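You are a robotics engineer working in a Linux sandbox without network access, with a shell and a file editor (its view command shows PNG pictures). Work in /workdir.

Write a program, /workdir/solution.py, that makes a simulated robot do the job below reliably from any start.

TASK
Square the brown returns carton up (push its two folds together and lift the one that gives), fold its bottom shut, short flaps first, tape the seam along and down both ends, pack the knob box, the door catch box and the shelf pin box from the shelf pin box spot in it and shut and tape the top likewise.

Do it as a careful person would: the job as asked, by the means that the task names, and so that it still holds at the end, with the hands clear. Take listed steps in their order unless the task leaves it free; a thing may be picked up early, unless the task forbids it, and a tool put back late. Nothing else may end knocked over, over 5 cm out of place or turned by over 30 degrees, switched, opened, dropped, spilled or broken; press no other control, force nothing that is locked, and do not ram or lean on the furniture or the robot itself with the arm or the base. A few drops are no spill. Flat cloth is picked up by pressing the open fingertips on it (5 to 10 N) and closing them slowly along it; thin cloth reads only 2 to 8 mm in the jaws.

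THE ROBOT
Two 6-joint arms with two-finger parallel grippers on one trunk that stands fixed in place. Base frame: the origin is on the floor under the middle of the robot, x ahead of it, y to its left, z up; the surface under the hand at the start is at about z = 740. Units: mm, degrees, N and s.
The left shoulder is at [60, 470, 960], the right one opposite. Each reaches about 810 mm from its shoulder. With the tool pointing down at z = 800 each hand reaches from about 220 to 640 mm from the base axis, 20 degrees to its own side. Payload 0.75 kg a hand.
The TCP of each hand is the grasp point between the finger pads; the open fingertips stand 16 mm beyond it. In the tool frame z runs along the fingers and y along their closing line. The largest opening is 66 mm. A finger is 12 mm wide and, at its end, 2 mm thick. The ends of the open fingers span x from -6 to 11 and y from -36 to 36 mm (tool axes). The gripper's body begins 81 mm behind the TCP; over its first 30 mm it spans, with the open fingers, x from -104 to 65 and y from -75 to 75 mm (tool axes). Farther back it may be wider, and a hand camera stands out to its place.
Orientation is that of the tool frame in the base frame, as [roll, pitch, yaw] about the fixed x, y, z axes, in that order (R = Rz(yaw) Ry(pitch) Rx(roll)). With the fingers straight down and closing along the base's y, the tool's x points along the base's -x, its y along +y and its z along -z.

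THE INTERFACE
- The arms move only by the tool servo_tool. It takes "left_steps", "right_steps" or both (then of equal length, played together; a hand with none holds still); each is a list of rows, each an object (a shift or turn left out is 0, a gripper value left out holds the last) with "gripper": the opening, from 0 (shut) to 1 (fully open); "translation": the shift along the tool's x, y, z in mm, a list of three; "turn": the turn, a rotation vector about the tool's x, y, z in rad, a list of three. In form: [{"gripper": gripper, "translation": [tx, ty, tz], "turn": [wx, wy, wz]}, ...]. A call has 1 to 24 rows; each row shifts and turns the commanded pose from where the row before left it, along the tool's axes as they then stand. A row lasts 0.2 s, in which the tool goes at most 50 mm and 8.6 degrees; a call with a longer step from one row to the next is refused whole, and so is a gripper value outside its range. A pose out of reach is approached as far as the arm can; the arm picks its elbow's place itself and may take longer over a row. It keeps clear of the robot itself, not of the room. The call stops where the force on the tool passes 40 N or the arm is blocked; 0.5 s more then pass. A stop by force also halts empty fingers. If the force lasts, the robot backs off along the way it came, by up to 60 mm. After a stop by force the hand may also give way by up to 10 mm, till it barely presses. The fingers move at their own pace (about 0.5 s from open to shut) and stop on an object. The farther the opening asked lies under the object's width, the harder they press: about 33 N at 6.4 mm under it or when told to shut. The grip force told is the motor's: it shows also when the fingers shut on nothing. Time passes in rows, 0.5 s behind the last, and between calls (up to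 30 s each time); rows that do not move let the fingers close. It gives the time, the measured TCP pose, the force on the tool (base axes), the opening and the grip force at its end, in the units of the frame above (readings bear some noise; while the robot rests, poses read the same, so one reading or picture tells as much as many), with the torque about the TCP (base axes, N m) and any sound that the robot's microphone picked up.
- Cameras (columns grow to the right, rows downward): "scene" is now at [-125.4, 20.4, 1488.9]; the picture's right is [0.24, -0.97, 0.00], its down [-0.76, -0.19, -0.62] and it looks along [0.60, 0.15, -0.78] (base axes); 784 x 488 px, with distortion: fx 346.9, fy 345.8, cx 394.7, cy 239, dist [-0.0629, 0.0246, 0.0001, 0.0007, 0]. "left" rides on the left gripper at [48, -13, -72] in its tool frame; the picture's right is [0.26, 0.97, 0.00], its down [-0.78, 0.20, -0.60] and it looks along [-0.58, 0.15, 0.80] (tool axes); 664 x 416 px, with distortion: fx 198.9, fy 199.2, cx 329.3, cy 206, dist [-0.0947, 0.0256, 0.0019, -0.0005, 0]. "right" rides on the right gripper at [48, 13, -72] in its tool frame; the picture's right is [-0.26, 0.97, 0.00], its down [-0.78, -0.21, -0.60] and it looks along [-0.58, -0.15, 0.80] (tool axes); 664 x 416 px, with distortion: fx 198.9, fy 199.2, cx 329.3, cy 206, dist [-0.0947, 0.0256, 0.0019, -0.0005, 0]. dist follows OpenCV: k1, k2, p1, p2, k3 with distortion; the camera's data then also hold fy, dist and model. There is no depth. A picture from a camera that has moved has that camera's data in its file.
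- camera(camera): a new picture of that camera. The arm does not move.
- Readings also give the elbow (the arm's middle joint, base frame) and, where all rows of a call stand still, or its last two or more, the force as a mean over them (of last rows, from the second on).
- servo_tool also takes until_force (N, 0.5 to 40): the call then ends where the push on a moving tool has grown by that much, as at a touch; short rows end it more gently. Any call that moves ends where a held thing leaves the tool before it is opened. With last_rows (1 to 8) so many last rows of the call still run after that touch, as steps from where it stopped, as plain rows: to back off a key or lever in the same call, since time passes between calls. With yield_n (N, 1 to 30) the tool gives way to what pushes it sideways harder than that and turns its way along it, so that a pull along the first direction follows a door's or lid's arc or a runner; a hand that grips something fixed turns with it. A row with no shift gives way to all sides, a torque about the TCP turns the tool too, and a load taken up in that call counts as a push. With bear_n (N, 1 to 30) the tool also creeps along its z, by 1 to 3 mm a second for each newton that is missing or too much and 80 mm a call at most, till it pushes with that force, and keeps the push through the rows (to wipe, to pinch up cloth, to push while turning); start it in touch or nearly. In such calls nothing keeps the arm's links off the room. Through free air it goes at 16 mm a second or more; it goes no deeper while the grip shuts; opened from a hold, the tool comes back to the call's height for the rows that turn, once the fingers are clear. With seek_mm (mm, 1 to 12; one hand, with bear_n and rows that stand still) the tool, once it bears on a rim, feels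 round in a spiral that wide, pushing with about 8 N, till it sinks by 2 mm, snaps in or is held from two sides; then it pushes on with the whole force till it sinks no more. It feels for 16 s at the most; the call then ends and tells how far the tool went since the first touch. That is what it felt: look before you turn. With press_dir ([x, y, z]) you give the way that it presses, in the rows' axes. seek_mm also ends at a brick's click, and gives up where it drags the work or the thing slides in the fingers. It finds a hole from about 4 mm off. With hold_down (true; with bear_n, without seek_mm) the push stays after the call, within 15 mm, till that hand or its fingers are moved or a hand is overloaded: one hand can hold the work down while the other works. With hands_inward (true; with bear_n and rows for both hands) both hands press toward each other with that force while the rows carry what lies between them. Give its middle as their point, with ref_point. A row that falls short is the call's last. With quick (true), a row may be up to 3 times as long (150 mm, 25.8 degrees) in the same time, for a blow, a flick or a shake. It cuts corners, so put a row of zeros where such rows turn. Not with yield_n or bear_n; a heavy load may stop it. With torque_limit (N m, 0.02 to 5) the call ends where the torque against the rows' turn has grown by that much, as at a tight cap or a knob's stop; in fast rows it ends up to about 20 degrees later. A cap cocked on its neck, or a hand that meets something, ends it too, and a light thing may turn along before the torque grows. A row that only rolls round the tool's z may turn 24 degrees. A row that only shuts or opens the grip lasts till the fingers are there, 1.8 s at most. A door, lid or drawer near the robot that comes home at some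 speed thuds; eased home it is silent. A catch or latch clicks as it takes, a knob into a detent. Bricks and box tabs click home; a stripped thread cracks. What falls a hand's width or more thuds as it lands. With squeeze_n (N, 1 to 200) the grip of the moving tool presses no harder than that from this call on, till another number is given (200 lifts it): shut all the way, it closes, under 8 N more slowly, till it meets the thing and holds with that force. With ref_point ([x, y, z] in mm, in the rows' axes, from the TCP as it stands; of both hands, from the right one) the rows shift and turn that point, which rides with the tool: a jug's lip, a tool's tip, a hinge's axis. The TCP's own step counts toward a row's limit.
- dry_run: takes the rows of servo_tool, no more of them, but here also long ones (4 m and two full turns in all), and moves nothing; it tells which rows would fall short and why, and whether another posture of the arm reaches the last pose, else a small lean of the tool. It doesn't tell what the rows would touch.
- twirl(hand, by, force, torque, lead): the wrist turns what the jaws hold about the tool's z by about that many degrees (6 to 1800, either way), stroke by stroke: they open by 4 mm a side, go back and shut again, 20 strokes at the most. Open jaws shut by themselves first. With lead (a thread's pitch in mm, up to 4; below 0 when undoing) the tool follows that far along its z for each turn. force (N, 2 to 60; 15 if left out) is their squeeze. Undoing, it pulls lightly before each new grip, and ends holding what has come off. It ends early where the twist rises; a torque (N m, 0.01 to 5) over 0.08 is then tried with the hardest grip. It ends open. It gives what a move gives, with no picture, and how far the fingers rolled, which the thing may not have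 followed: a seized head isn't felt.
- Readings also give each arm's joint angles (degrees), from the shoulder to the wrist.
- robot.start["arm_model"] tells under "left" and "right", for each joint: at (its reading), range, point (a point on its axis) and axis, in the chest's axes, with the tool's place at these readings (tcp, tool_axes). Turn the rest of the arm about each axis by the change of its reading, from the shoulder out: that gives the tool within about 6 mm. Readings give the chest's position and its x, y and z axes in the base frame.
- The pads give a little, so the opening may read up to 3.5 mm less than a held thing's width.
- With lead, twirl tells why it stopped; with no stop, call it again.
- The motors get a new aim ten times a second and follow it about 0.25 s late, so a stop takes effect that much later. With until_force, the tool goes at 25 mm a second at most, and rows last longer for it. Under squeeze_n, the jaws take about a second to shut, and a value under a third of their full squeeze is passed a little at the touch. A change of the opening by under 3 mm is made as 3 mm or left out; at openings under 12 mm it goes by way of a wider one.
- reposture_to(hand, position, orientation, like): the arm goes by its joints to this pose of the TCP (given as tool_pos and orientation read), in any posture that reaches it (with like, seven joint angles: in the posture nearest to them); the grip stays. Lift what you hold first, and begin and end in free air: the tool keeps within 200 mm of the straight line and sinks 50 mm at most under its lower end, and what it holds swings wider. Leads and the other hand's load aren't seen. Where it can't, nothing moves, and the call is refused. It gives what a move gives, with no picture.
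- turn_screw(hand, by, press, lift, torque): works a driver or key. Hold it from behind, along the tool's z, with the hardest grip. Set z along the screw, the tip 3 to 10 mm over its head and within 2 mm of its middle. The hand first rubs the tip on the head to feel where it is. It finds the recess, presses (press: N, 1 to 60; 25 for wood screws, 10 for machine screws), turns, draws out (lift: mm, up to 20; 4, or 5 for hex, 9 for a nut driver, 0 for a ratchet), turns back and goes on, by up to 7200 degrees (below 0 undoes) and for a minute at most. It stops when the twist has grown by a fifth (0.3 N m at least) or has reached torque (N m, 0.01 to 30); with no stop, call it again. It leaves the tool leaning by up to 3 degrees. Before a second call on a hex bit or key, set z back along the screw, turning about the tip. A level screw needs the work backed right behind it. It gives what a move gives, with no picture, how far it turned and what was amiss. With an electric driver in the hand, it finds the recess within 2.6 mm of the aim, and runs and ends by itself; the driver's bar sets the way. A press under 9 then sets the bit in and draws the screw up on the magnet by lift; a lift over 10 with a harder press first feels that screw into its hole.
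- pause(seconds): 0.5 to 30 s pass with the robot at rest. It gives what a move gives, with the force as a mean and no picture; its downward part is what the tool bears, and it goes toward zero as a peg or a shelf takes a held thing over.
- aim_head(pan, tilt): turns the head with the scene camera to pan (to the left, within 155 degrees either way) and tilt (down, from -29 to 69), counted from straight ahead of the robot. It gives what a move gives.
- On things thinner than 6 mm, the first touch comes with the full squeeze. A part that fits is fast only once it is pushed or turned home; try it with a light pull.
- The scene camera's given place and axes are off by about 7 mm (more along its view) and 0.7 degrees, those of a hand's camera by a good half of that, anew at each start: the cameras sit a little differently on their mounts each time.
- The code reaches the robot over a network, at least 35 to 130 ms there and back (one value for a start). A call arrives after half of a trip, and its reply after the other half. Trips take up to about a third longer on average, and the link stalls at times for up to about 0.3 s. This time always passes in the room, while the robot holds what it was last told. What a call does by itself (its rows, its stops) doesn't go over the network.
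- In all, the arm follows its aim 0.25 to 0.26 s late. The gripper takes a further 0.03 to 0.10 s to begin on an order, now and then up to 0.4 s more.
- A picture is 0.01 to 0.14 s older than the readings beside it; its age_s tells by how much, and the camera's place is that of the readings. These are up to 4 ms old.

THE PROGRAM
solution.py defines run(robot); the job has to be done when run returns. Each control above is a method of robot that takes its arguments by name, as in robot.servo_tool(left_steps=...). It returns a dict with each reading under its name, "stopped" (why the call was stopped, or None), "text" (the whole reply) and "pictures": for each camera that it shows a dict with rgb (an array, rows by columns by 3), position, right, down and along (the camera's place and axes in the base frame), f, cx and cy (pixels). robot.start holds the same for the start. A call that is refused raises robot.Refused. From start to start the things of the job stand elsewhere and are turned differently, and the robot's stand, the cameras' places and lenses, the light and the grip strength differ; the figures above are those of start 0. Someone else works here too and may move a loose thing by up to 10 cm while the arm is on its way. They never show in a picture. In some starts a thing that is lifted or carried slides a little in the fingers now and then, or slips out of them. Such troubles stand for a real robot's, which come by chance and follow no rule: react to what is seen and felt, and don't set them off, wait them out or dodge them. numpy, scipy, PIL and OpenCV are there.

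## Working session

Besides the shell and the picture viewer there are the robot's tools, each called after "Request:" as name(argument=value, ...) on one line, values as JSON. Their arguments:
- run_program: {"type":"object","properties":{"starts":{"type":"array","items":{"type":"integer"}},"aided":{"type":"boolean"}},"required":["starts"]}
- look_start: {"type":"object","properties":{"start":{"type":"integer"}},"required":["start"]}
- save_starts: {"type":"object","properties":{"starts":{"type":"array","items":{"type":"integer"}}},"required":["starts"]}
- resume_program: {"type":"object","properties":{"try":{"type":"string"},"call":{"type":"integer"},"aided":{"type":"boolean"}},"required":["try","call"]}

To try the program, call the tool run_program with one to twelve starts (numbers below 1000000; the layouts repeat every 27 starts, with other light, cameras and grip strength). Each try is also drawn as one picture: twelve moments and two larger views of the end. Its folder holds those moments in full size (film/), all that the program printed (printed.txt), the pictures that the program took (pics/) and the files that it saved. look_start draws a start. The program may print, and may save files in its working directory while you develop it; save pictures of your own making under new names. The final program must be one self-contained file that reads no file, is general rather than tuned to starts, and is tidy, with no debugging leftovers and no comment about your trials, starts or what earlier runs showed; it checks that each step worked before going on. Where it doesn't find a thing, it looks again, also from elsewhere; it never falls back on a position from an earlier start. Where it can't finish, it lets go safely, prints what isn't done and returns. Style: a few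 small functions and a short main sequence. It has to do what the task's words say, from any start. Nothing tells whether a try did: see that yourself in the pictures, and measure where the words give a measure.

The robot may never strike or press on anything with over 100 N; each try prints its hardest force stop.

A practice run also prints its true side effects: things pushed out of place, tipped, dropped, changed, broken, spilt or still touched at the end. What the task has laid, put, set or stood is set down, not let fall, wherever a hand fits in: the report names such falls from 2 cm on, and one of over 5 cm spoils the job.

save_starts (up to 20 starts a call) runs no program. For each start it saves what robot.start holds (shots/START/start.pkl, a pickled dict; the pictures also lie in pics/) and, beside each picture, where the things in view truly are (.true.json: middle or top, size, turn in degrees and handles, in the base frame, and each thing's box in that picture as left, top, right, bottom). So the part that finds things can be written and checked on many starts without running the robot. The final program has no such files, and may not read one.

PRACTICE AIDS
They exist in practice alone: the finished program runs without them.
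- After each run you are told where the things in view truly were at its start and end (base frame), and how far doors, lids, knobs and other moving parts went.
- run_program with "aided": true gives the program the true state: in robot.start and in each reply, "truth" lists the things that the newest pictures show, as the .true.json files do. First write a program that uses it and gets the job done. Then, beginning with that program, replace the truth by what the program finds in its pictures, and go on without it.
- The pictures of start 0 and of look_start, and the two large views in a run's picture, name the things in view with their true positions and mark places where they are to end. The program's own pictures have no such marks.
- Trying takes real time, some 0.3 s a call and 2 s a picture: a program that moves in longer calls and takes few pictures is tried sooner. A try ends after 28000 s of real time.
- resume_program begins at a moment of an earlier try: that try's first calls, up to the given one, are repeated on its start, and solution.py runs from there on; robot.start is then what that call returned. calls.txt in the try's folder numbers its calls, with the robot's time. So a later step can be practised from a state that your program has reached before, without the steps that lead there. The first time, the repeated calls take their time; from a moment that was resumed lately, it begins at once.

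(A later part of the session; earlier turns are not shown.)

```bash
cd /workdir/src; cat f_find.py h_main.py
```

```text
def colour_spot(pic, hue, low, high, height):
    """The place on the table, between two corners, that shows most of a strong hue (its middle and spread)."""
    places = np.stack(np.meshgrid(*map(np.arange, low, high, (3, 3)), [height], indexing="ij"), -1)[:, :, 0]
    hsv = cv2.cvtColor(lookup(pic["rgb"], project(pic, places)) + np.float32(8), cv2.COLOR_RGB2HSV)
    likeness = blur(np.exp(-(((hsv[..., 0] - hue[0] + 180) % 360 - 180) / hue[1]) ** 2) * hsv[..., 1] ** 4, 5)
    return places.reshape(-1, 3)[likeness.argmax()]


def search(rig, what, locate):
    """Look for a thing with the head camera; if it is not seen well, look again with the head turned."""
    for pan, tilt in ((0, 0), (14, 4), (-14, 4)):
        if pan:
            rig.call("aim_head", pan=HEAD["pan"] + pan, tilt=HEAD["tilt"] + tilt)
        found = locate(rig.look())
        if pan:
            rig.call("aim_head", **HEAD)
        if found.support > 0.75:
            return found
    raise Trouble(f"the {what} is not to be seen")


def find_box(rig, name):
    def locate(pic):
        spot = colour_spot(pic, HUES[name], (190, -150), (740, 470), TABLE + 25)
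        return fit(pic, box_shape(BOXES[name]), placed(*spot[:2], 0), (62, 62, 0, 0, 0, 200), tries=4000)

    return search(rig, name, locate).place


def find_gun(rig):
    def locate(pic):
        guess = pose(colour_spot(pic, HUES["tape gun"], (190, -780), (760, -250), TABLE + 29), rot(Z, 10))
        return fit(pic, gun_shape(pic, guess), guess @ pose(30 * X), (120, 90, 0, 0, 0, 75), tries=8000)

    return search(rig, "tape gun", locate).place


def fit_sleeve(pic):
    return max((fit(pic, sleeve_shape, placed(430, -20, 90), (230, 170, 0, 0, 0, 45), [angles], 9000)
                for angles in ((1, 4), (4, 105))), key=lambda found: found.score)


def fit_carton(pic, rim, shut=False):
    bends = [(-2, 2)] + [(90, 90)] * 4 if shut else [(-10, 10)] + [(-45, 72), (-8, 98)] * 2
    return fit(pic, carton_shape(rim), placed(405, -30, 110), (150, 115, 0, 0, 0, 45), bends, 12000)


def find_sleeve(rig):
    """Where the lying carton is, and by how much it is opened."""
    rig.carton = search(rig, "carton", fit_sleeve)
    return rig.carton.place, rig.carton.bends[0]


def find_carton(rig, rim, shut=False):
    """Where the standing carton is, and by how much its near, right, far and left flap are bent in."""
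    rig.carton = search(rig, "carton", lambda pic: fit_carton(pic, rim, shut))
    return rig.carton.place, rig.carton.bends[1:]


def find_turned_carton(rig):
    """How far the carton with its shut bottom is rolled from bottom up, and where its middle is."""
    def locate(pic):
        return max((fit(pic, shape, shifted(placed(405, -30, 110), TURNED_HEIGHTS[roll] * Z), (150, 115, 0, 0, 0, 45),
                        [(-7, 7)] * 4, 5000) for shape, roll in rolls.items()),
                   key=lambda found: found.score * found.support)

    rolls = {turned_shape(roll): roll for roll in TURNED_HEIGHTS}
    rig.carton = search(rig, "carton", locate)
    return rolls[rig.carton.shape], rig.carton.place


def confirm(pic, what, shape, place, bends=(), likely=lambda place: True):
    """Tell where exactly a thing is, just before it is touched, unless someone has moved it."""
    near, far = (fit(pic, shape, place, (reach, reach, 0, 0, 0, 5 + reach / 4), bends, tries)
                 for reach, tries in ((12, 1500), (105, 5000)))
    if near.support < 0.4 or far.score > 1.3 * near.score and likely(far.place) and not is_near(far.place, place, 12, 8):
        raise Trouble(f"the {what} has been moved")
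    return near.place


def has_box_colour(pic, name, place):
    """Whether a box at this place, held against the white of its label, has the colour of the one named."""
    corners = project(pic, apply(place, np.hstack(box_shape(BOXES[name])())[0]))
    inside = cv2.fillConvexPoly(np.zeros(pic["rgb"].shape[:2]), cv2.convexHull(corners.round().astype(np.int32)), 1)
    colours = pic["rgb"][cv2.erode(inside, np.ones((5, 5))) > 0] + 1.0
    if len(colours) < 50:
        return False
    white = colours[colours.min(1) >= np.percentile(colours.min(1), 85)].mean(0)
    return np.argmax(colours.mean(0) / white) == round(HUES[name][0] / 120)


def confirm_carton(rig):
    shape, place, bends = rig.carton[:3]
    return confirm(rig.look(), "carton", shape, place, list(zip(bends, bends)))


def confirm_box(rig, name, place):
    pic = rig.look("left")
    return confirm(pic, name, box_shape(BOXES[name]), place, likely=lambda there: has_box_colour(pic, name, there))


def confirm_gun(rig, place):
    pic = rig.look("right")
    return confirm(pic, "tape gun", gun_shape(pic, place), place)


def gun_in_hand(rig):
    """The hand's pose in the frame of the gun that it holds, allowing for a slide in the fingers."""
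    pic, place = rig.look("right"), rig.at("right") @ inv(GUN_GRASP)
    found = fit(pic, gun_shape(pic, place), place, (25, 3, 15, 3, 15, 2))
    if found.support < 0.5:
        raise Trouble("the tape gun is not in the hand")
    slid = np.linalg.norm(apply(found.place, ROLLER) - apply(place, ROLLER)) > 26
    return inv(found.place) @ rig.at("right") if slid else GUN_GRASP


def has_buckled(rig, sleeve):
    """Whether the flat carton, lifted by one fold, has begun to open and is not just tilted like a plank."""
    halfway = sleeve @ pose(4 * Z, rot(Y, 2))
    return fit(rig.look(), sleeve_shape, halfway, (15, 15, 5, 0, 2.5, 4), [(1, 18)]).bends[0] > 8


def tape_tint(pic, place, spots):
    """How much more amber than the card beside it each spot (along, height) on the carton's middle line looks."""
    points = [[(along, across, height) for across in (-7, 7, -62, 62)] for along, height in spots]
    colours = lookup(blur(pic["rgb"] + np.float32(4), 1), project(pic, apply(place, points)))
    warmth = np.log((colours[..., 0] + 1) / (colours[..., 2] + 1))
    return warmth[:, :2].min(1) - np.median(warmth[:, 2:])


def is_surveyed(rig):
    return rig.agreement > 0.3


def is_clear(rig):
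    return all(is_parked(find_box(rig, name)) for name in BOXES)


def is_square(rig):
    return find_sleeve(rig)[1] > 80


def is_standing(rig):
    pic = rig.look()
    return fit_carton(pic, BOTTOM_UP).score > fit_sleeve(pic).score


def short_flaps_are_in(rig, rim):
    """They are partly hidden then, so ask whether the picture is explained about as well with them folded."""
    pic = rig.look()
    free = fit_carton(pic, rim)
    bends = [(76, 100) if n in (2, 4) else (bend, bend) for n, bend in enumerate(free.bends)]
    return fit(pic, free.shape, free.place, (3, 3, 0, 0, 0, 1), bends).score > free.score - 55


def long_flaps_are_in(rig, rim):
    return min(find_carton(rig, rim)[1][::2]) > 35


def is_taped(rig, rim):
    """Whether tape runs along the whole seam and down the near end and, as the right hand sees it, the far end."""
    place = find_carton(rig, rim, shut=True)[0]
    seam, end = [(along, rim + 2) for along in range(-110, 111, 20)], vec(*((124, rim - down) for down in (8, 25, 41)))
    tints = list(tape_tint(rig.look(), place, [*seam, *end]))
    tints += list(tape_tint(rig.look_from("right", BEYOND_CARTON), place, end * (-1, 1)))
    return min(tints) > 0.1


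def is_top_up(rig):
    return find_turned_carton(rig)[0] == -180


def is_splayed(rig):
    return max(find_carton(rig, TOP_UP)[1][::2]) < -12


def is_packed(rig, name):
    """Whether the left hand's camera sees the box in the carton."""
    place = rig.carton.place
    pic = rig.look_from("left", OVER_CARTON)
    spot = colour_spot(pic, HUES[name], place[:2, 3] - (60, 80), place[:2, 3] + (60, 80), TABLE + 55)
    found = fit(pic, box_shape(BOXES[name]), pose(spot - 28 * Z), (60, 60, 22, 0, 0, 200), tries=6000)
    return found.support > 0.7 if name in rig.packed else found.support > 1.2 and has_box_colour(pic, name, found.place)


STEPS = [
    ("measure the arms and cameras", survey, is_surveyed),
    ("make room on the table", clear_table, is_clear),
    ("square the carton up", square_up, is_square),
    ("stand it bottom up", stand_up, is_standing),
    ("fold the short bottom flaps", fold_short_flaps, short_flaps_are_in, BOTTOM_UP),
    ("fold the long bottom flaps", fold_long_flaps, long_flaps_are_in, BOTTOM_UP),
    ("tape the bottom", tape_seam, is_taped, BOTTOM_UP),
    ("turn it top up", turn_top_up, is_top_up),
    ("spread the long top flaps", splay_flaps, is_splayed),
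    *((f"pack the {name}", pack, is_packed, name) for name in BOXES),
    ("fold the short top flaps", fold_short_flaps, short_flaps_are_in, TOP_UP),
    ("fold the long top flaps", fold_long_flaps, long_flaps_are_in, TOP_UP),
    ("tape the top", tape_seam, is_taped, TOP_UP),
]


def recover(rig, hand):
    """Put down what the hand carries, or let go of what it pinches, and bring it to rest."""
    arm = rig.arms[hand]
    arm.restart(rig.reply)
    if hand in rig.put_down and rig.width(hand) > 15:
        rig.nudge({hand: np.clip(1090 - arm.wanted[2, 3], 0, 220 if hand == "left" else 120) * Z}, speed=80)
        rig.anchor(hand, arm.q)
        rig.put_down[hand]()
    elif 1.5 < rig.width(hand) < 15:
        rig.stay(hand, grip=0.6)
    rig.put_down.pop(hand, None)
    with suppress(Trouble):
        while arm.wanted[2, 3] < 1035:
            rig.nudge({hand: 45 * Z})
    if arm.q[4] > 0:
        with suppress(Trouble):
            rig.rest(hand)
    rig.anchor(hand, REST[hand])


def attempt(rig, what, step, check, *arguments):
    """Carry a step out, several times if need be, and tell whether it has worked."""
    for _ in range(4):
        try:
            step(rig, *arguments)
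        except Trouble as trouble:
            print(f"{what}: {trouble}")
            for hand in HANDS:
                with suppress(Trouble):
                    recover(rig, hand)
        with suppress(Trouble):
            if not rig.put_down and check(rig, *arguments):
                return True
    return False


def run(robot):
    rig = Rig(robot)
    for number, step in enumerate(STEPS):
        if not attempt(rig, *step):
            print("Not done:", "; ".join(what for what, *_ in STEPS[number:]))
            return
    print("The carton is packed and taped.")
```

```bash
cd /workdir/src; cat c_cam.py d_survey.py e_fit.py
```

```text
def lens(pic):
    return np.array([[pic["f"], 0, pic["cx"]], [0, pic["fy"], pic["cy"]], [0, 0, 1]]), np.asarray(pic["dist"], float)


def told_pose(pic):
    R = np.column_stack([pic["right"], pic["down"], pic["along"]])
    return pose(pic["position"], Rotation.from_matrix(R).as_matrix())


def sight(pic, pixels):
    """Unit rays through these pixels, in the camera's frame."""
    flat = cv2.undistortPointsIter(np.asarray(pixels, float).reshape(-1, 1, 2), *lens(pic), None, None,
                                   (cv2.TERM_CRITERIA_COUNT, 30, 0)).reshape(-1, 2)
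    rays = np.column_stack([flat, np.ones(len(flat))])
    return rays / np.linalg.norm(rays, axis=1, keepdims=True)


def project(pic, points):
    local = (np.asarray(points, float) - pic["pose"][:3, 3]) @ pic["pose"][:3, :3]
    x, y = np.clip(np.moveaxis(local[..., :2], -1, 0) / np.maximum(local[..., 2], 1), -2.5, 2.5)
    k1, k2, p1, p2, k3 = pic["dist"]
    r2 = x * x + y * y
    gain = 1 + r2 * (k1 + r2 * (k2 + r2 * k3))
    return np.stack([pic["cx"] + pic["f"] * (x * gain + 2 * p1 * x * y + p2 * (r2 + 2 * x * x)),
                     pic["cy"] + pic["fy"] * (y * gain + 2 * p2 * x * y + p1 * (r2 + 2 * y * y))], -1)


def on_level(pic, pixels, height):
    rays = sight(pic, pixels) @ pic["pose"][:3, :3].T
    eye = pic["pose"][:3, 3]
    return eye + rays * ((height - eye[2]) / rays[:, 2:])


def true_pose(pic, offsets, camera_error):
    """Where the camera really was, given its arm's joint offsets and its error on its mount."""
    if pic["camera"] not in HANDS:
        return pic["told"] @ camera_error
    return chain(pic["camera"], pic["joints"] + offsets)[0] @ pic["mount"] @ camera_error


def features(pic, view):
    """Rays and descriptors of a picture's keypoints, found after turning it to a view that all pictures share."""
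    def rays(u, v):
        return np.stack([u - 500, v - 500, np.full_like(u, 1.25 * pic["f"])], -1) @ view.T

    pixels = project(pic, pic["pose"][:3, 3] + rays(*np.mgrid[:1000., :1000.][::-1])).astype(np.float32)
    grey = cv2.cvtColor(pic["rgb"], cv2.COLOR_RGB2GRAY)
    turned, seen = (cv2.remap(image, pixels, None, cv2.INTER_CUBIC) for image in (grey, np.ones_like(grey)))
    sift = cv2.SIFT_create(contrastThreshold=0.012, enable_precise_upscale=True)
    points = {point.pt: point for point in sift.detect(turned, cv2.erode(seen, np.ones((15, 15))))}
    points = sorted((point for point in points.values() if point.size < 16), key=lambda point: -point.response)[:1200]
    for point in points:
        point.angle = 0
    if len(points) < 10:
        return np.zeros((0, 3)), np.zeros((0, 128))
    points, marks = sift.compute(turned, points)
    found = rays(*np.array([point.pt for point in points]).T) @ pic["pose"][:3, :3]
    return found / np.linalg.norm(found, axis=1, keepdims=True), np.sqrt(marks / marks.sum(1, keepdims=True))


def matches(pics):
    """Rows of two pictures' numbers and their rays to one and the same point."""
    rows = []
    for view in (DOWN, axes(X - 0.2 * Z, -Z)):
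        found = [features(pic, view) for pic in pics]
        for i, j in combinations([n for n in range(len(pics)) if len(found[n][0])], 2):
            unlike = 1 - found[i][1] @ found[j][1].T
            best, (first, second) = unlike.argmin(1), np.partition(unlike, 1)[:, :2].T
            sure = np.flatnonzero((first < 0.5 * second) & (unlike.argmin(0)[best] == np.arange(len(best))))
            rows += [(i, j, *found[i][0][n], *found[j][0][best[n]]) for n in sure[::len(sure) // 60 + 1]]
    return np.array(rows)


def ray_misses(pics, pairs, errors):
    """By how many degrees each pair of rays fails to meet, given the joint offsets and camera errors."""
    cameras = np.array([true_pose(pic, *errors[pic["camera"]]) for pic in pics])
    A, B = cameras[pairs[:, 0].astype(int)], cameras[pairs[:, 1].astype(int)]
    a, b = np.einsum("nij,nj->ni", A[:, :3, :3], pairs[:, 2:5]), np.einsum("nij,nj->ni", B[:, :3, :3], pairs[:, 5:])
    across_a, across_b = np.cross(B[:, :3, 3] - A[:, :3, 3], np.stack([a, b]))
    return np.degrees((across_a * b).sum(1) / np.sqrt((across_a ** 2 + across_b ** 2).sum(1)))


def fit_errors(pics, pairs):
    """The joint offsets and camera errors that make the matched rays meet, and the share of them that then do."""
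    def errors(x):
        return {camera: (row[:6] * (0.7, 0.5, 0.5, 2, 2, 2), pose(6 * row[6:9], turn(slack * row[9:])))
                for camera, row, slack in zip(CAMERAS, x.reshape(3, 12), (0.004, 0.004, 0.01))}

    def residuals(x, scale):
        misses = ray_misses(pics, pairs, errors(x)) / scale
        return np.r_[misses / np.sqrt(1 + misses ** 2), x]

    x = np.zeros(36)
    for scale in (4, 1.5, 0.5, 0.2):
        x = least_squares(residuals, x, args=(scale,), method="lm", max_nfev=300, ftol=1e-5).x
    return errors(x), np.mean(np.abs(ray_misses(pics, pairs, errors(x))) < 0.2)


def survey(rig):
    """Measure the joints' offsets and the cameras' mounting errors from pictures of the room."""
    rig.call("aim_head", **HEAD)
    rig.rest(*HANDS)
    pics = [rig.look()]
    for q in SURVEY_POSTURES:
        rig.go(dict.fromkeys(HANDS, vec(*q)), speed=215, spin=36, settle=2)
        pics += [rig.look(hand) for hand in HANDS]
    rig.rest(*HANDS)
    errors, rig.agreement = fit_errors(pics, matches(pics))
    rig.camera_errors = {camera: errors[camera][1] for camera in CAMERAS}
    for hand in HANDS:
        rig.arms[hand].offsets = errors[hand][0]
        rig.anchor(hand, REST[hand])


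SURVEY_POSTURES = ((60, 0, 55, -30, 75, 115), (-15, 15, 70, 80, 105, 115), (-20, -45, 125, 70, 75, 50),
                   (40, 0, 125, 90, 25, -10), (5, -30, 140, 65, 35, -105), (30, 15, 75, -10, 70, -45),
                   (60, -10, 135, -55, 25, 0), (65, 25, 125, -90, 95, 45))


def blur(image, sigma):
    return cv2.GaussianBlur(image, (0, 0), sigma)


def lookup(image, pixels):
    values = cv2.remap(image, pixels.reshape(len(pixels), -1, 2).astype(np.float32), None, cv2.INTER_LINEAR)
    return values.reshape(pixels.shape[:-1] + image.shape[2:])


def edge_field(pic):
    """For each pixel, how clearly an edge runs through it, as a vector at twice the edge's angle."""
    tones = blur(np.log(pic["rgb"] + np.float32(25)), 0.6)
    gx, gy = (cv2.Sobel(tones, -1, dx, 1 - dx, scale=1 / 8) for dx in (1, 0))
    contrast = blur((gx * gx + gy * gy).mean(2), 3) + 1e-4
    return np.dstack([(gy * gy - gx * gx).mean(2), (-2 * gx * gy).mean(2)]) / contrast[..., None]


def unhidden(eye, points, panels):
    """Which points (tries by points) the eye sees past the rectangular panels."""
    seen, rays = np.ones(points.shape[:2], bool), (points - eye).astype(np.float32)
    for panel in panels:
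        u, v = panel[:, 1] - panel[:, 0], panel[:, 3] - panel[:, 0]
        frame = np.stack([w / (w * w).sum(1, keepdims=True) for w in (u, v, np.cross(u, v))], 2).astype(np.float32)
        start, way = (eye - panel[:, :1]).astype(np.float32) @ frame, rays @ frame
        share = -start[..., 2:] / (way[..., 2:] + 1e-12)
        inside = np.abs(start[..., :2] + share * way[..., :2] - 0.5) < 0.5
        seen &= ~(inside[..., 0] & inside[..., 1] & (share[..., 0] < 0.997))
    return seen


def crowding(pixels, middles, ways, seen):
    """How many visible sides of the outlines run along each piece, so that an edge counts only once."""
    corners = pixels[:, :, ::6]
    sides = (np.roll(corners, -1, 2) - corners).reshape(len(pixels), -1, 1) + 1e-6
    local = (middles[:, None] - corners.reshape(sides.shape)) * (1 / sides)
    there = np.take_along_axis(seen.reshape(len(seen), -1, 6), np.clip(6 * local.real, 0, 5).astype(int), 2)
    there &= (np.abs(local.real - 0.5) < 0.5) & (np.abs((ways[:, None] * (np.abs(sides) / sides)).imag) < 0.35)
    return np.maximum((there * np.clip(1.6 - np.abs(local.imag) * np.abs(sides) / 2.5, 0, 1)).sum(1), 1)


def outline_score(pic, field, outlines):
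    """How much edge lies under the visible parts of each try's outlines, and how long those are in pixels."""
    steps = [np.repeat(np.roll(line, -1, 1) - line, 24 // line.shape[1], 1) * line.shape[1] / 24 for line in outlines]
    starts = [line[:, :1] + np.cumsum(step, 1) - step for line, step in zip(outlines, steps)]
    seen = unhidden(pic["pose"][:3, 3], np.hstack(starts) + np.hstack(steps) / 2,
                    [line for line in outlines if line.shape[1] == 4])
    pixels = (project(pic, np.stack(starts, 1)) @ (1, 1j)).astype(np.complex64)
    pieces = (np.roll(pixels, -1, 2) - pixels).reshape(seen.shape) + 1e-6
    middles, ways = pixels.reshape(seen.shape) + pieces / 2, pieces / np.abs(pieces)
    edges = lookup(field, np.stack([middles.real, middles.imag], -1)) @ (1, 1j)
    lengths = seen * (edges != 0) * np.abs(pieces) / crowding(pixels, middles, ways, seen)
    return (lengths * (edges / ways ** 2).real).sum(1), lengths.sum(1) + 1


def fit(pic, shape, guess, slack, bends=(), tries=1500):
    """Lay a shape's outlines on the picture's edges; their mean support runs from 0 to about 2.

    The pose is sought within slack (x, y, z, roll, pitch, yaw) of the guess, and each bend within its (low, high).
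    """
    def measure(values, sigma):
        values = values.reshape(-1, len(low))
        R = guess[:3, :3] @ Rotation.from_rotvec(values[:, 3:6], degrees=True).as_matrix()
        origins = apply(guess, values[:, None, :3])
        return outline_score(pic, fields[sigma],
                             [corners @ R.transpose(0, 2, 1) + origins for corners in shape(*values[:, 6:].T)])

    def score(values, sigma):
        support, length = measure(values, sigma)
        return (support - 0.55 / max(sigma, 1) ** 2 * length).reshape(values.shape[:-1])

    field, chance = edge_field(pic), np.random.default_rng(pic["rgb"].sum())
    fields = {sigma: blur(field, sigma) for sigma in (4, 3, 2, 1.2, 0.6)}
    low, high = np.array([(-s, s) for s in slack] + list(bends), float).T
    pace = np.r_[2, 2, 2, 1, 1, 1, np.full(len(low) - 6, 1.5)]
    best = chance.uniform(low, high, (tries, len(low)))
    scores = np.concatenate([score(some, 4) for some in np.array_split(best, tries // 250)])
    for share, sigma, rounds in ((25, 3, 4), (70, 2, 6), (250, 1.2, 10), (750, 0.6, 14)):
        best = best[np.argsort(-scores)[:tries // share + 2]]
        for _ in range(rounds):
            size = (len(best), 8 + 150 // len(best), len(low))
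            kin = best[:, None] + sigma * pace * chance.standard_t(1.5, size) * (chance.random(size) < 0.45)
            kin = np.where(chance.random(size) < 0.08, chance.uniform(low, high, size), np.clip(kin, low, high))
            kin[:, 0] = best
            marks = np.concatenate([score(some, sigma) for some in np.array_split(kin, len(kin) // 40 + 1)])
            best, scores = kin[np.arange(len(kin)), marks.argmax(1)], marks.max(1)
    values = best[scores.argmax()]
    return Sighting(shape, guess @ pose(values[:3], turn(np.radians(values[3:6]))), values[6:], scores.max(),
                    np.divide(*measure(values, 0.6))[0])


def outline(*corners):
    numbers = np.stack(np.broadcast_arrays(*(number for corner in corners for number in corner)), -1)
    return numbers.reshape(-1, len(corners), 3).astype(float)


def walls(corners, low, high):
    return [outline((*a, low), (*b, low), (*b, high), (*a, high)) for a, b in zip(corners, corners[1:] + corners[:1])]


def ring(x, y, z, radius):
    angles, radius = np.radians(np.arange(0, 360, 15)), radius / np.cos(np.radians(7.5))
    return outline(*((x + radius * np.cos(a), y + radius * np.sin(a), z) for a in angles))


def box_shape(size):
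    x, y, z = size[0] / 2, size[1] / 2, size[2]
    corners = [(x, y), (-x, y), (-x, -y), (x, -y)]
    label = outline(*((0.94 * a, 0.66 * b - 0.26 * y, z) for a, b in corners))
    return lambda: walls(corners, 0, z) + [outline(*((a, b, z) for a, b in corners)), label]


def gun_shape(pic, place):
    """The tape gun's roll, hub and roller, and its handle's silhouette as this picture would show it at that place."""
    across = unit(np.cross(X, apply(inv(place), pic["pose"][:3, 3]) - (0, -17, 0)))
    _, y, z = np.sign(across) * (0, 4, 10) + 7 * across
    handle = outline((-156, y - 17, z), (-22, y - 17, z), (-22, -y - 17, -z), (-156, -y - 17, -z))
    return lambda: [ring(*HUB, 54), ring(*HUB, 38), ring(*ROLLER[:2], 26, 12), handle]


def sleeve_shape(angle):
    """The carton lying on one long wall and opened by this angle, with the creases of its flaps."""
    c, s = np.cos(np.radians(angle)), np.sin(np.radians(angle))
    half, height = 120 + 2 * s, 8 + 169 * s
    folds = [(half, 6 - 4 * s), (half - 170 * c, height), (-half - 170 * c, height), (-half, 2)]
    return [line[..., (0, 2, 1)] for line in walls(folds, -136, 136) + walls(folds, -50, 50)[:2]]


def carton_shape(rim):
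    """The standing carton, skewed by an angle, with its near, right, far and left flap each bent in by one."""
    def shape(skew, *flaps):
        lean = 88 * np.sin(np.radians(skew))
        corners = [(123 + lean, 88), (-123 + lean, 88), (-123 - lean, -88), (123 - lean, -88)]
        panels = walls(corners, 0, rim)
        for wall, inward, drop, bend in zip(panels[:4], (-Y, X, Y, -X), (0, 4, 0, 4), np.radians(flaps)):
            hinge = 0.987 * wall[:, 2:] + 0.013 * wall[:, :1:-1] - drop * Z
            reach = np.outer(np.sin(bend), 86 * inward + 2 * Z) + np.outer(np.cos(bend), 85 * Z)
            panels.append(np.hstack([hinge, hinge[:, ::-1] + reach[:, None]]))
        return panels
    return shape


def turned_shape(roll):
    """The carton with its bottom taped and its top flaps open, rolled from bottom up about its middle."""
    def shape(*flaps):
        panels = carton_shape(TOP_UP)(0 * flaps[0], *flaps)
        bottom = np.stack([wall[:, 0] for wall in panels[:4]], 1)
        panels += [bottom, bottom * (1, 24 / 88, 1)]
        return [(panel - TURNED_HEIGHTS[-180] * Z) @ rot(X, 180 + roll).T for panel in panels]
    return shape
```

```bash
cd /workdir/src; cat y_dev.py x_log.py rolls.py lat.py tape.py lib.py tr.sh seg.sh; ls /workdir; ls /workdir/runs 2>/dev/null | tail -20
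```

```text
import pickle, glob, sys, traceback, time
np.set_printoptions(precision=1, suppress=True, linewidth=220)
def say(*a):
    with open('dev.txt','a') as f: f.write(' '.join(map(str,a))+'\n')
def load(h,q):
    T,P,A=chain(h,q); m=.79*.75*(P[2]-P[0])+.74*(.38*P[2]+.62*P[4]-P[0])+.96*(P[4]+125*T[:3,2]-P[0])
    return 9.81e-3*A[1]@np.cross(m,-Z)
def caller():
    n=[f.name for f in traceback.extract_stack() if f.name not in('call','play','go','look','caller','_truth','fit','locate','search','<lambda>','<listcomp>','<genexpr>','<dictcomp>')]
    return '.'.join(n[-2:])
class DevRig(Rig):
    n=0
    def begin(s):
        s.truth={}; s.pics=[]; s.log=[]; s.note(s.robot.start)
    def note(s,r):
        s.fresh={t['name'].replace('brown returns ','').replace('carton ',''):t for t in r.get('truth') or []}; s.truth.update(s.fresh)
    def call(s,name,**k):
        s.n+=1; r=super().call(name,**k); s.note(r)
        s.log.append((s.n,name,k,{a:b for a,b in r.items() if a not in('pictures','truth','text')}))
        for h in HANDS:
            if h+'_steps' in k or k.get('hand')==h:
                T=s.at(h); W=s.arms[h].wanted; q=read_joints(r,h); e=T[:3,3]-W[:3,3]
                if len(k.get(h+'_steps',()))==24 and np.abs(e).max()>15 and not r['stopped']: continue
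                say(f"#{s.n} t{r['t']:.0f} {caller()} {h[0]} p{T[:3,3].round().astype(int)} e{e.round().astype(int)} a{gap(T,W)[1]:.0f} F{np.round(r.get(h+'_mean force',r[h+'_wrist_force'])).astype(int)} g{r[h+'_grip_width']} q{q.round().astype(int)} L{load(h,q):.1f}".replace('  ',' ').replace('  ',' ').replace('[ ','['))
        known=('stops so far','stopped','text','t','truth','pictures','taken')
        ex={a:b for a,b in r.items() if not a.startswith(('left_','right_','chest','head pan','left joints allow','right joints allow','stopped')) and a not in known}
        if r['stopped'] or ex: say('    !!',s.n,(r['stopped'] or '')[:150],str(ex)[:200])
        return r
    def look(s,camera='scene'):
        p=super().look(camera); name=f'p{s.n:03d}_{s.step}_{camera}.png'; cv2.imwrite(name,p['rgb'][:,:,::-1])
        s.pics.append(dict({k:v for k,v in p.items() if k!='rgb'},file=name,n=s.n,truth=s.fresh,why=caller(),step=s.step,hands={h:s.at(h) for h in HANDS},qs={h:read_joints(s.reply,h)+s.arms[h].offsets for h in HANDS}))
        p['dev']=s.pics[-1]
        if camera=='scene' and s.fresh: s.state()
        if 'roll' in caller() and 'red tape gun' in s.fresh and 'true_roller' in globals(): say('      roller',*true_roller(s.truth))
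        return p
    def play(s,rows,options):
        n=FILM.get(caller().split('.')[-1])
        if not n: return super().play(rows,options)
        for i in range(0,max(map(len,rows.values())),n):
            super().play({h:r[i:i+n] for h,r in rows.items()},options)
            for c in FILM.get('cams',('scene',)): s.look(c)
    def state(s):
        f=s.fresh; out=[]
        for k in ('carton','red tape gun',*BOXES):
            if k in f: t=f[k]; out.append(f"{k[:3]}{np.array(t.get('centre',t.get('top'))).astype(int).tolist()}{t.get('yaw',0):.0f}/{t.get('tilt','')}".replace(' ',''))
        if 'left wall' in f: out.append(f"th{f['left wall']['now']:.0f}")
        out+=[''.join(w[0] for w in k.split()[:2])+f"={t['now']:.0f}" for k,t in sorted(f.items(),key=lambda a:a[0].split()[::-1]) if 'flap' in k]
        line=' '.join(o for o in out if o not in getattr(s,'last',''))
        if line: say('   T',s.n,line)
        s.last=out
def run(robot):
    if RESUME:
        rig=DevRig.__new__(DevRig); d=pickle.load(open(glob.glob(f'/workdir/runs/{RESUME[0]}*')[0]+f'/ck_{RESUME[1]}.pkl','rb'))
        arms=d.pop('arms'); rig.__dict__.update(d); rig.robot=robot; rig.arms={h:Arm.__new__(Arm) for h in HANDS}; rig.pics=[]; rig.log=[]; rig.carton=None
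        for h in HANDS: rig.arms[h].__dict__.update(arms[h])
    else:
        rig=DevRig(robot); rig.begin()
    steps=PLAN(); names=[s[0] for s in steps]
    try:
        for name,f,*a in steps[names.index(RESUME[1]) if RESUME else 0:]:
            rig.step=name; say(f'== {name} at call {rig.n} cpu {time.process_time():.0f}')
            pickle.dump(dict({k:v for k,v in rig.__dict__.items() if k not in('robot','pics','log','carton')},arms={h:a_.__dict__ for h,a_ in rig.arms.items()}),open(f'ck_{name}.pkl','wb'))
            if name==STOP: break
            DO(rig,f,*a)
        rig.step='end'; rig.look(); say('== finished',rig.n)
    except Exception:
        say('EXC',repr(sys.exc_info()[1]),[(x.name,x.lineno) for x in traceback.extract_tb(sys.exc_info()[2])]); rig.step='exc'; rig.look()
    pickle.dump(rig.log,open('log.pkl','wb')); pickle.dump(rig.pics,open('pics.pkl','wb'))
RESUME=STOP=None; FILM={}
class Abort(Exception): pass
LIMIT=2
def DO(rig,what,step,check,*a):
    n=[0]
    def st(*a):
        n[0]+=1
        if n[0]>LIMIT: raise Abort(what)
        try: step(*a)
        except Trouble as e: say('TROUBLE',rig.n,str(e)[:200],[x.name for x in traceback.extract_tb(e.__traceback__)][1:]); raise
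    def ck(*a):
        try: r=check(*a)
        except Trouble as e: say('TROUBLE in check',e); r=False
        say('CHECK',rig.step,r); return r or check.__name__ in LAX
    if not attempt(rig,what,st,ck,*a): raise Abort(what)
LAX=()
NAMES='survey clear square stand short1 long1 tape1 flip splay pack1 pack2 pack3 short2 long2 tape2'.split()
def PLAN(): return [(n,*s) for n,s in zip(NAMES,STEPS)]
_fit,_tint=fit,tape_tint
def fit(pic,shape,guess,slack,bends=(),tries=1500):
    f=_fit(pic,shape,guess,slack,bends,tries)
    say('   fit',caller(),f.place[:3,3].round().astype(int),'%.1f'%np.degrees(np.arctan2(f.place[1,0],f.place[0,0])),f.bends.round().astype(int),'d%.0f/%.0f'%gap(guess,f.place),'s%.0f q%.2f'%f[3:])
    pic['dev'].setdefault('fits',[]).append((guess,slack,bends,tries,f[1:])); return f
def tape_tint(*a):
    r=_tint(*a); say('   tint',(100*r).astype(int)); return r
def print(*a): say('PRINT',*a)


def true_carton(t):
    f,l=t['carton'],t['left wall']; P=placed(*f['centre'][:2],f['yaw']%180); n=P[:3,1]
    return shifted(P,n*87*np.sign(n@(l['centre']-P[:3,3])))
def true_roller(t):
    g=t['red tape gun']; P=true_carton(t); c,h=apply(inv(P),[g['centre'],g['handles'][0]]); d=c-h
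    psi=np.arctan2(-d[2],d[0])-np.arctan2(17,93.5); R=rot(Y,np.degrees(psi))@rot(X,-90); r=c+R@ROLLER; r[1]+=d[1]*1.5
    return r-(0,0,t['carton']['centre'][2]+53-TABLE),round(np.degrees(psi))
import re,sys
cols=[]
for run in sys.argv[1:]:
    cur=None
    for l in open(f'/workdir/runs/{run}/dev.txt'):
        if 'gun_in_hand' in l and 'fit' in l: cur=[run[9:]+' '+l.split()[-3]]; cols.append(cur)
        m=re.search(r'roll r .* e\[(.*?)\] a(\d+) .* g([\d.]+)',l)
        if m: e=' '.join(m.group(1).split())+f' g{float(m.group(3)):.0f}'
        m=re.search(r'roller \[(.*)\] (\d+)',l)
        if m and cur is not None: cur.append(' '.join(f'{float(x):.0f}' for x in m.group(1).split())+f' {m.group(2)}d e'+e)
for i in range(max(map(len,cols))): print(' | '.join(f'{c[i] if i<len(c) else "":30s}' for c in cols))
from lib import *
import re
for run in sorted(sum((glob.glob(f'/workdir/runs/{a}*') for a in sys.argv[1:]),[])):
    if not os.path.exists(run+'/pics.pkl'): continue
    P=[p for p in pickle.load(open(run+'/pics.pkl','rb')) if 'gun_in_hand' in p['why']]
    for p,txt in zip(P,open(run+'/dev.txt').read().split('.gun_in_hand ')[1:]):
        r=np.array([m.split() for m in re.findall(r'roller \[(.*)\]',txt)],float)
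        if len(r)<13: continue
        D=inv(p['fits'][0][0])@p['fits'][0][4][0]
        print(run[14:],'hub',(apply(D,HUB)-HUB).round(1),'pitch %.1f'%np.degrees(rotvec(D[:3,:3]))[1],'roller %.0f'%(apply(D,ROLLER)-ROLLER)[2],'q%.2f'%p['fits'][0][4][3],'true lat far %.0f top %.0f near %.0f'%(r[:4,1].mean(),r[6:13,1].mean(),r[14:18,1].mean()),'along %.0f'%(r[9,0]+95))
from lib import *
rows=[]
def unroll(p,P,a,z):
    v=np.arange(-75,76,1.); pts=np.stack(np.broadcast_arrays(a[None,:],v[:,None],z[None,:]),-1)
    return lookup(p['rgb'],project(p,apply(P,pts)))
for run in sorted(sum((glob.glob(f'/workdir/runs/{a}*') for a in sys.argv[1:]),[])):
    if not os.path.exists(run+'/pics.pkl'): continue
    A=load(os.path.basename(run),'_tape')
    for i,p in enumerate(A):
        if 'is_taped' in p['why'] and p['camera']=='right':
            P=[q for q in A[:i] if 'fits' in q][-1]['fits'][-1][4][0]; s=A[i-1]; rim=BOTTOM_UP if p['step']=='tape1' else TOP_UP
            Q=p['fits'][-1][4][0] if 'fits' in p else P
            d=np.arange(-10,80.); a=np.arange(-135,136.)
            ims=[unroll(p,Q,0*d-124,rim-d[::-1]),unroll(s,P,a,0*a+rim+2),unroll(s,P,0*d+124,rim-d)]
            ims=[np.clip(im*(110/im.mean()),0,255).astype(np.uint8) for im in ims]
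            for k in (0,17,33,50): ims[0][:12,79-k]=ims[2][:12,10+k]=(0,255,0)
            for k in (15,255): ims[1][:12,k]=(0,255,0)
            im=np.hstack([cv2.copyMakeBorder(x,0,3,0,3,0) for x in ims]); cv2.putText(im,run[14:]+' '+p['step'],(120,30),0,.45,(0,0,0),1); rows.append(im)
sheet(rows,3)
import glob,pickle,sys,os,time
for f in sorted(glob.glob('/workdir/src/[a-h]_*.py')): exec(compile(open(f).read(),f,'exec'))
np.set_printoptions(precision=2,suppress=True,linewidth=200)
def load(run,pat=''):
    d=glob.glob(f'/workdir/runs/{run}' if '_' in run else f'/workdir/runs/{run}*')[0]
    P=[p for p in pickle.load(open(d+'/pics.pkl','rb')) if pat in p['file']]
    for p in P:
        p['rgb']=cv2.imread(d+'/'+p['file'])[:,:,::-1].copy(); p['run']=os.path.basename(d)
    return P
def sheet(ims,cols,name='m'):
    ims=list(ims); H=max(i.shape[0] for i in ims); W=max(i.shape[1] for i in ims)
    ims=[cv2.copyMakeBorder(i,0,H-i.shape[0],0,W-i.shape[1],0) for i in ims]
    while len(ims)%cols: ims.append(0*ims[0])
    cv2.imwrite(f'/workdir/pics/{name}.png',np.vstack([np.hstack(ims[r:r+cols]) for r in range(0,len(ims),cols)])[:,:,::-1])
def _e(o,t,r): return vec(*o),pose(t,turn(np.radians(r)))
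E25={'left':_e((.64,.08,-.1,-.17,-1.19,3.15),(2.7,-2.8,-5.2),(-.3,-.03,-.09)),'right':_e((-1.16,-.12,0,1.54,1.51,-.4),(.6,2.2,-2.3),(-.46,-.17,-.13)),'scene':_e([0]*6,(.8,-.6,7.7),(-.73,.39,-.36))}
def fix25(P):
    for p in P: p['pose']=true_pose(p,*E25[p['camera']])
    return P
def draw(p,segs,k=3,pad=25,col=(0,255,0),more=()):
    im=cv2.resize(p['rgb'],None,fx=k,fy=k,interpolation=cv2.INTER_CUBIC); al=[]
    for S,c in ((segs,col),)+tuple(more):
        for a,b in S:
            uv=(project(p,np.linspace(a,b,8))+.5)*k-.5; al.append(uv); cv2.polylines(im,[(uv*8).astype(np.int32)],False,c,1,cv2.LINE_AA,3)
    al=np.vstack(al); x0,y0=np.maximum(al.min(0)-pad*k,0).astype(int); x1,y1=(al.max(0)+pad*k).astype(int)
    return im[y0:y1,x0:x1]
def wire(T,size):
    C=np.array([(x,y,z) for x in(-.5,.5) for y in(-.5,.5) for z in(0,1)]); W=apply(T,C*size)
    return [(W[i],W[j]) for i in range(8) for j in range(i) if abs(C[i]-C[j]).sum()==1]
def load6(run):
    P=load(run); mounts={}
    for p in P:
        p['told']=p['pose']=told_pose(p); h=p['camera']
        if h in HANDS:
            p['mount']=mounts.setdefault(h,inv(read_pose(p['reply'],h))@p['pose']); p['joints']=nearest_posture(h,p['told']@inv(p['mount']),p['joints'][h])
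    return P
import json
def shot(s):
    p=dict(pickle.load(open(f'/workdir/shots/{s}/start.pkl','rb'))['pictures']['scene'],camera='scene',file=str(s)); p['told']=p['pose']=told_pose(p)
    f=glob.glob(f'/workdir/shots/{s}/pics/*scene*.true.json'); t=json.load(open(f[0])) if f else []
    p['truth']={x['name'].replace('brown returns ','').replace('carton ',''):x for x in (t if isinstance(t,list) else t['things'])}; return p
yw=lambda T:np.degrees(np.arctan2(T[1,0],T[0,0]))
def true_state(T):
    """('sleeve',pose,angle) or (rim,pose,[skew,near,right,far,left])"""
    l=T.get('left wall'); f=T.get('carton')
    if not l: return None
    ax=np.array(l['axis'])
    if abs(ax[2])<.05: return 'sleeve',placed(*(2*np.array(l['centre'])-l['pivot'])[:2],np.degrees(np.arctan2(ax[1],ax[0]))-90)@pose((-120,0,0)),[l['now']]
    if abs(ax[2])<.995 or not f: return None
    z=f['centre'][2]
    if min(abs(z-876),abs(z-792))>4: return None
    P=placed(*f['centre'][:2],f['yaw']%180); n=P[:3,1]; P=placed(*(np.array(l['centre'])-122*P[:3,0])[:2],f['yaw']%180)
    names=[f'{k} bottom flap' for k in('front','right','back','left')] if z>830 else [f'{k} top flap' for k in('back','right','front','left')]
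    return BOTTOM_UP if z>830 else TOP_UP,P,[l['now']-90]+[T[k]['now'] if k in T else np.nan for k in names]
def segs(shape,P,b=()): return [(u,v) for c in shape(*[np.array([x]) for x in b]) for w in [apply(P,c[0])] for u,v in zip(w,np.roll(w,-1,0))]
#!/bin/bash
# tr.sh run : troubles of all its starts
for d in /workdir/runs/$1*/; do echo "--- $(basename $d) $(grep '^==' $d/dev.txt | awk '{printf "%s:%s ",substr($2,1,6),$5}')"; grep -E 'TROUBLE|CHECK.*False|EXC|tint|!! [0-9]+ ([a-zA-Z]| .*reach)' $d/dev.txt | sed -E 's/ +/ /g' | cut -c1-${W:-150}; done
#!/bin/bash
# seg.sh run from to [grep] : log between two call numbers
awk -v a=$2 -v b=$3 '/^#/{n=substr($1,2)+0} /^   T /{n=$2+0} n>=a&&n<=b' /workdir/runs/$1/dev.txt | grep -E "${4:-.}" | sed -E 's/ t[0-9]+ / /; s/[a-z_]+\.([a-z_]+) /\1 /; s/ +/ /g; s/\[ /[/g' | if [ -z "$Q" ]; then sed -E 's/ q\[.*\]//'; else cat; fi | cut -c1-${W:-170}
__pycache__
dev
pics
runs
shots
solution.py
src
start0
048_start12
048_start25
049_start0
049_start12
049_start25
050_start0
050_start12
050_start19
050_start2
050_start26
050_start5
051_start2
052_start2
053_start19
054_start0
054_start15
054_start2
054_start26
054_start5
054_start7
```

```bash
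cd /workdir/src; python3 rolls.py 054_start0 054_start26; python3 rolls.py 054_start5 054_start7; ./tr.sh 054
```

```text
0 d6/3                         | 0 d8/2                         | 26 d6/2                        | 26 d4/2                       
-169 8 12 51d e0 1 -3 g22      | -166 4 11 51d e1 -2 -3 g22     | -165 1 12 51d e1 -1 -3 g22     | -161 4 18 50d e1 -1 -4 g22    
-162 5 -53 31d e2 -1 -1 g22    | -157 2 -52 31d e3 -1 -1 g22    | -155 1 -47 31d e1 -2 0 g22     | -156 2 -45 31d e2 -2 -1 g22   
-140 9 -58 31d e-2 4 -8 g22    | -140 4 -55 31d e2 -1 -3 g22    | -138 2 -53 31d e0 -2 -5 g22    | -138 5 -52 32d e1 0 -6 g22    
-141 5 -26 26d e-2 8 -6 g22    | -140 1 -41 31d e-2 6 -8 g23    | -139 1 -30 29d e0 4 -6 g23     | -138 5 -30 29d e-2 5 -7 g23   
-165 7 -20 30d e2 -2 -6 g22    | -161 4 -33 34d e1 -2 -7 g23    | -159 1 -24 33d e1 -2 -6 g23    | -159 5 -23 32d e1 -2 -8 g23   
-162 4 22 57d e2 0 -6 g22      | -152 0 23 57d e2 -1 -7 g22     | -157 2 23 59d e-1 -1 -4 g22    | -154 6 24 58d e1 -1 -8 g22    
-125 7 21 101d e-1 1 -7 g22    | -121 -1 21 102d e1 1 -7 g22    | -120 2 24 102d e-1 0 -6 g22    | -116 3 27 101d e0 0 -6 g22    
-140 12 -15 105d e1 0 -24 g22  | -118 -0 12 101d e1 1 2 g22     | -118 1 12 102d e-1 2 0 g22     | -116 4 12 102d e-1 1 -3 g22   
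-128 4 20 102d e1 2 -4 g22     | -119 4 19 101d e2 0 -5 g22     | -115 4 22 101d e0 3 -5 g22     | -114 6 27 101d e-2 1 -3 g22   
-110 6 15 101d e0 0 -5 g22     | -104 4 18 101d e2 -1 -2 g22    | -102 4 20 102d e1 1 -4 g22     | -98 5 27 101d e-1 -2 1 g22    
-111 6 12 102d e0 0 3 g22      | -104 4 12 101d e2 -1 2 g22     | -98 0 12 101d e0 3 1 g22       | -98 5 12 101d e-1 0 -2 g22    
-89 5 12 103d e1 0 3 g22       | -81 6 12 102d e2 -1 2 g22      | -82 1 12 102d e1 0 0 g22       | -76 4 12 102d e0 -1 -2 g22    
91 1 12 105d e-1 0 2 g22       | 102 4 12 104d e2 1 1 g22       | 105 5 12 104d e-2 1 0 g22      | 109 3 12 103d e0 -1 -3 g22    
106 3 12 111d e-3 0 2 g22      | 130 14 -0 108d e-3 3 -7 g22    | 133 11 -4 107d e-6 5 -13 g22   | 133 10 -2 108d e-3 2 -16 g22  
133 6 1 141d e-1 0 -12 g22     | 141 14 4 141d e-1 -2 -10 g22   | 139 9 4 141d e0 0 -11 g22      | 146 7 7 140d e-1 -2 -11 g22   
135 3 -14 165d e1 -1 -11 g22   | 142 12 -12 165d e1 -2 -11 g22  | 142 11 -11 165d e0 -1 -12 g22  | 150 6 -12 164d e0 -1 -12 g22  
132 2 -47 156d e9 -4 -19 g24   | 133 14 -34 159d e8 -6 -17 g23  | 132 7 -36 159d e9 -5 -19 g23   | 135 7 -27 161d e7 -5 -19 g23  
130 2 -82 147d e13 -5 -24 g24  | 132 13 -64 149d e13 -8 -12 g23 | 133 4 -77 148d e12 -5 -25 g23  | 134 7 -59 151d e11 -7 -14 g22 
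159 2 -78 131d e5 -2 -21 g24   | 158 16 -68 135d e3 -3 -17 g23  | 160 9 -71 133d e3 -2 -20 g23   | 159 5 -63 136d e4 -3 -20 g22  
241 2 -59 113d e-2 1 -19 g23   | 245 18 -56 114d e-1 0 -16 g23  | 249 8 -54 113d e-2 0 -17 g23   | 244 6 -48 116d e-1 -1 -17 g22 
213 -1 46 118d e-2 3 -16 g23   | 216 14 134 120d e-2 2 -13 g23  | 219 9 48 119d e-5 3 -17 g23    | 215 6 141 121d e-1 5 -13 g22  
5 d3/2                         | 5 d5/3                         | 7 d2/2                         | 7 d2/2                        
-164 4 16 51d e0 -2 -3 g22     | -165 3 18 50d e2 -1 -2 g22     | -168 -5 20 50d e1 0 -3 g22     | -166 2 18 51d e0 -3 -4 g22    
-158 2 -48 31d e2 -3 0 g22     | -160 2 -47 31d e3 -4 -1 g22    | -165 -5 -44 31d e3 -3 -1 g22   | -160 -1 -45 31d e2 -4 -1 g22  
-138 2 -54 31d e-1 1 -8 g22    | -138 4 -52 31d e-1 1 -6 g22    | -138 -3 -49 30d e-2 6 -6 g22   | -138 1 -49 31d e-2 1 -5 g22   
-139 2 -34 30d e0 8 -6 g23     | -138 1 -36 30d e-4 9 -8 g23    | -138 -7 -11 23d e-1 9 -5 g22   | -138 -1 -26 28d e-3 6 -7 g23  
-161 2 -27 33d e2 -2 -7 g23    | -162 3 -27 33d e1 -1 -7 g23    | -161 -6 -7 28d e2 -2 -5 g22    | -160 -1 -17 31d e1 -2 -8 g23  
-159 0 22 60d e2 1 -5 g22      | -162 4 18 60d e1 -1 -9 g22     | -160 -6 31 58d e2 0 -4 g22     | -158 -3 27 59d e2 0 -6 g22    
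-117 0 24 101d e0 0 -6 g22     | -119 2 24 101d e1 0 -7 g22     | -120 -3 29 101d e-1 0 -6 g22   | -116 -4 28 101d e1 1 -4 g22   
-117 3 12 101d e-3 1 1 g22     | -120 1 12 101d e1 2 0 g22      | -134 -3 4 104d e3 -1 -12 g22   | -114 -2 12 100d e1 2 -3 g22   
-117 6 23 101d e-1 1 -3 g22    | -117 6 22 101d e0 2 -5 g22     | -121 -5 30 101d e-1 1 -2 g22   | -113 -0 25 101d e-1 3 -4 g22  
-100 4 21 101d e-1 0 0 g22     | -104 5 22 101d e0 0 -2 g22     | -105 -4 26 101d e-1 0 -1 g22   | -98 -0 26 100d e0 0 1 g22     
-101 3 12 101d e-1 1 1 g22     | -101 3 12 101d e0 1 0 g22      | -104 -6 13 101d e0 2 -4 g22    | -96 2 11 100d e0 1 -3 g22     
-81 3 12 102d e0 -1 2 g22      | -82 3 12 102d e1 -1 -1 g22     | -84 -6 12 102d e1 0 -5 g22     | -76 1 12 101d e1 1 -3 g22     
103 3 12 104d e0 1 2 g22       | 102 -1 12 104d e1 1 0 g22      | 101 -2 12 103d e-1 2 -4 g22    | 111 1 11 103d e0 3 -2 g22     
131 8 1 107d e-6 4 -7 g22      | 126 3 6 108d e-2 1 -2 g22      | 122 -3 12 108d e-2 2 -4 g22    | 133 10 -2 107d e-3 2 -17 g22  
139 6 4 140d e0 -1 -9 g22      | 139 5 3 140d e-1 -1 -12 g22    | 139 -1 7 140d e0 0 -10 g22     | 147 5 6 140d e-1 0 -10 g22    
140 6 -13 164d e0 -2 -10 g22   | 139 7 -13 164d e-1 -3 -12 g22  | 140 -1 -11 164d e0 -1 -11 g22  | 146 6 -12 164d e2 -1 -12 g22  
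133 -1 -44 156d e12 -5 -19 g24 | 133 7 -45 156d e11 -7 -19 g24  | 134 2 -34 158d e8 -4 -16 g24   | 134 6 -28 160d e9 -5 -17 g23  
135 3 -83 146d e14 -7 -24 g24  | 132 7 -72 146d e15 -9 -13 g24  | 134 -1 -73 147d e12 -6 -20 g23 | 136 5 -64 149d e13 -6 -15 g23 
166 3 -76 131d e4 -1 -18 g24   | 164 10 -75 131d e2 -4 -20 g24  | 161 2 -66 133d e4 -1 -17 g24   | 152 4 -58 138d e4 -1 -18 g22  
256 4 -56 111d e-2 2 -15 g24   | 252 9 -59 111d e-2 -1 -18 g24  | 246 1 -49 113d e-2 2 -16 g24   | 237 5 -49 118d e-2 2 -16 g22  
226 3 46 116d e-1 2 -15 g24    | 226 6 128 116d e-1 4 -16 g24   | 217 0 53 118d e-1 2 -15 g24    | 209 4 141 123d e0 4 -14 g22   
--- 054_start0 survey:0 clear:31 square:92 stand:136 short1:148 long1:158 tape1:178 flip:262 splay:292 pack1:302 pack2:321 pack3:340 short2:359 long2:379 tape2:400 finish: 
 tint [35 45 49 55 59 63 66 68 69 70 70 71 63 66 61]
 tint [76 77 83]
 tint [59 65 66 67 69 69 70 72 70 72 71 70 17 9 19]
 tint [88 86 85]
CHECK tape2 False
--- 054_start15 survey:0 clear:31 square:102 stand:142 short1:154 long1:164 tape1:184 flip:267 
 tint [-3 -3 -4 -3 -3 -2 -3 -2 -2 -3 -4 12 3 6 6]
 tint [0 1 0]
CHECK tape1 False
TROUBLE 271 the left hand cannot reach [333. 54. 917.] ['turn_top_up', 'turn_over', 'come_down', 'go', 'leg', 'nearest_posture']
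CHECK flip False
TROUBLE 284 the left hand cannot reach [333. 54. 917.] ['turn_top_up', 'turn_over', 'come_down', 'go', 'leg', 'nearest_posture']
CHECK flip False
TROUBLE 297 the left hand cannot reach [333. 54. 917.] ['turn_top_up', 'turn_over', 'come_down', 'go', 'leg', 'nearest_posture']
CHECK flip False
EXC Abort('turn it top up') [('run', 1327), ('DO', 1346), ('attempt', 1234), ('st', 1339)]
--- 054_start2 survey:0 clear:31 
TROUBLE 52 the door catch box has been moved ['clear_table', 'pick_box', 'confirm_box', 'confirm']
CHECK clear False
TROUBLE 69 the door catch box has been moved ['clear_table', 'pick_box', 'confirm_box', 'confirm']
CHECK clear False
TROUBLE 86 the door catch box has been moved ['clear_table', 'pick_box', 'confirm_box', 'confirm']
CHECK clear False
EXC Abort('make room on the table') [('run', 1327), ('DO', 1346), ('attempt', 1234), ('st', 1339)]
--- 054_start26 survey:0 clear:31 square:92 stand:132 short1:144 long1:154 tape1:174 flip:258 splay:280 pack1:290 pack2:309 pack3:345 short2:381 long2:391 tape2:411 finish: 
 tint [26 33 37 41 44 48 51 51 56 58 58 60 53 51 50]
 tint [81 83 83]
TROUBLE 314 the door catch box has been moved ['pack', 'pick_box', 'confirm_box', 'confirm']
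CHECK pack2 False
TROUBLE 350 the shelf pin box has been moved ['pack', 'pick_box', 'confirm_box', 'confirm']
CHECK pack3 False
 tint [42 45 49 51 53 54 56 56 57 60 61 61 42 43 41]
 tint [88 87 86]
--- 054_start5 survey:0 clear:31 square:108 stand:148 short1:160 long1:170 tape1:190 flip:273 splay:295 pack1:305 pack2:324 pack3:343 short2:362 long2:382 tape2:403 finish: 
TROUBLE 37 the knob box has been moved ['clear_table', 'pick_box', 'confirm_box', 'confirm']
CHECK clear False
 tint [40 47 52 58 62 66 68 70 72 71 72 73 63 61 57]
 tint [79 83 84]
 tint [61 68 68 71 71 73 73 74 74 75 73 74 60 61 63]
 tint [84 86 88]
--- 054_start7 survey:0 clear:31 square:109 stand:149 short1:161 long1:171 tape1:191 flip:275 splay:297 pack1:307 pack2:326 pack3:373 short2:392 long2:402 tape2:423 finish: 
TROUBLE 37 the knob box has been moved ['clear_table', 'pick_box', 'confirm_box', 'confirm']
CHECK clear False
 tint [25 34 41 47 53 57 63 65 68 68 68 70 59 55 52]
 tint [85 84 86]
 !! 334 stopped in row 4 (left hand): the held thing left the tool; the commanded pose is now the measured one {}
TROUBLE 334 stopped in row 4 (left hand): the held thing left the tool; the commanded pose is now the measured one ['pack', 'pick_box', 'nudge', 'go',
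CHECK pack2 False
 tint [47 52 57 59 61 64 68 69 68 70 71 70 49 45 48]
 tint [89 90 90]
```

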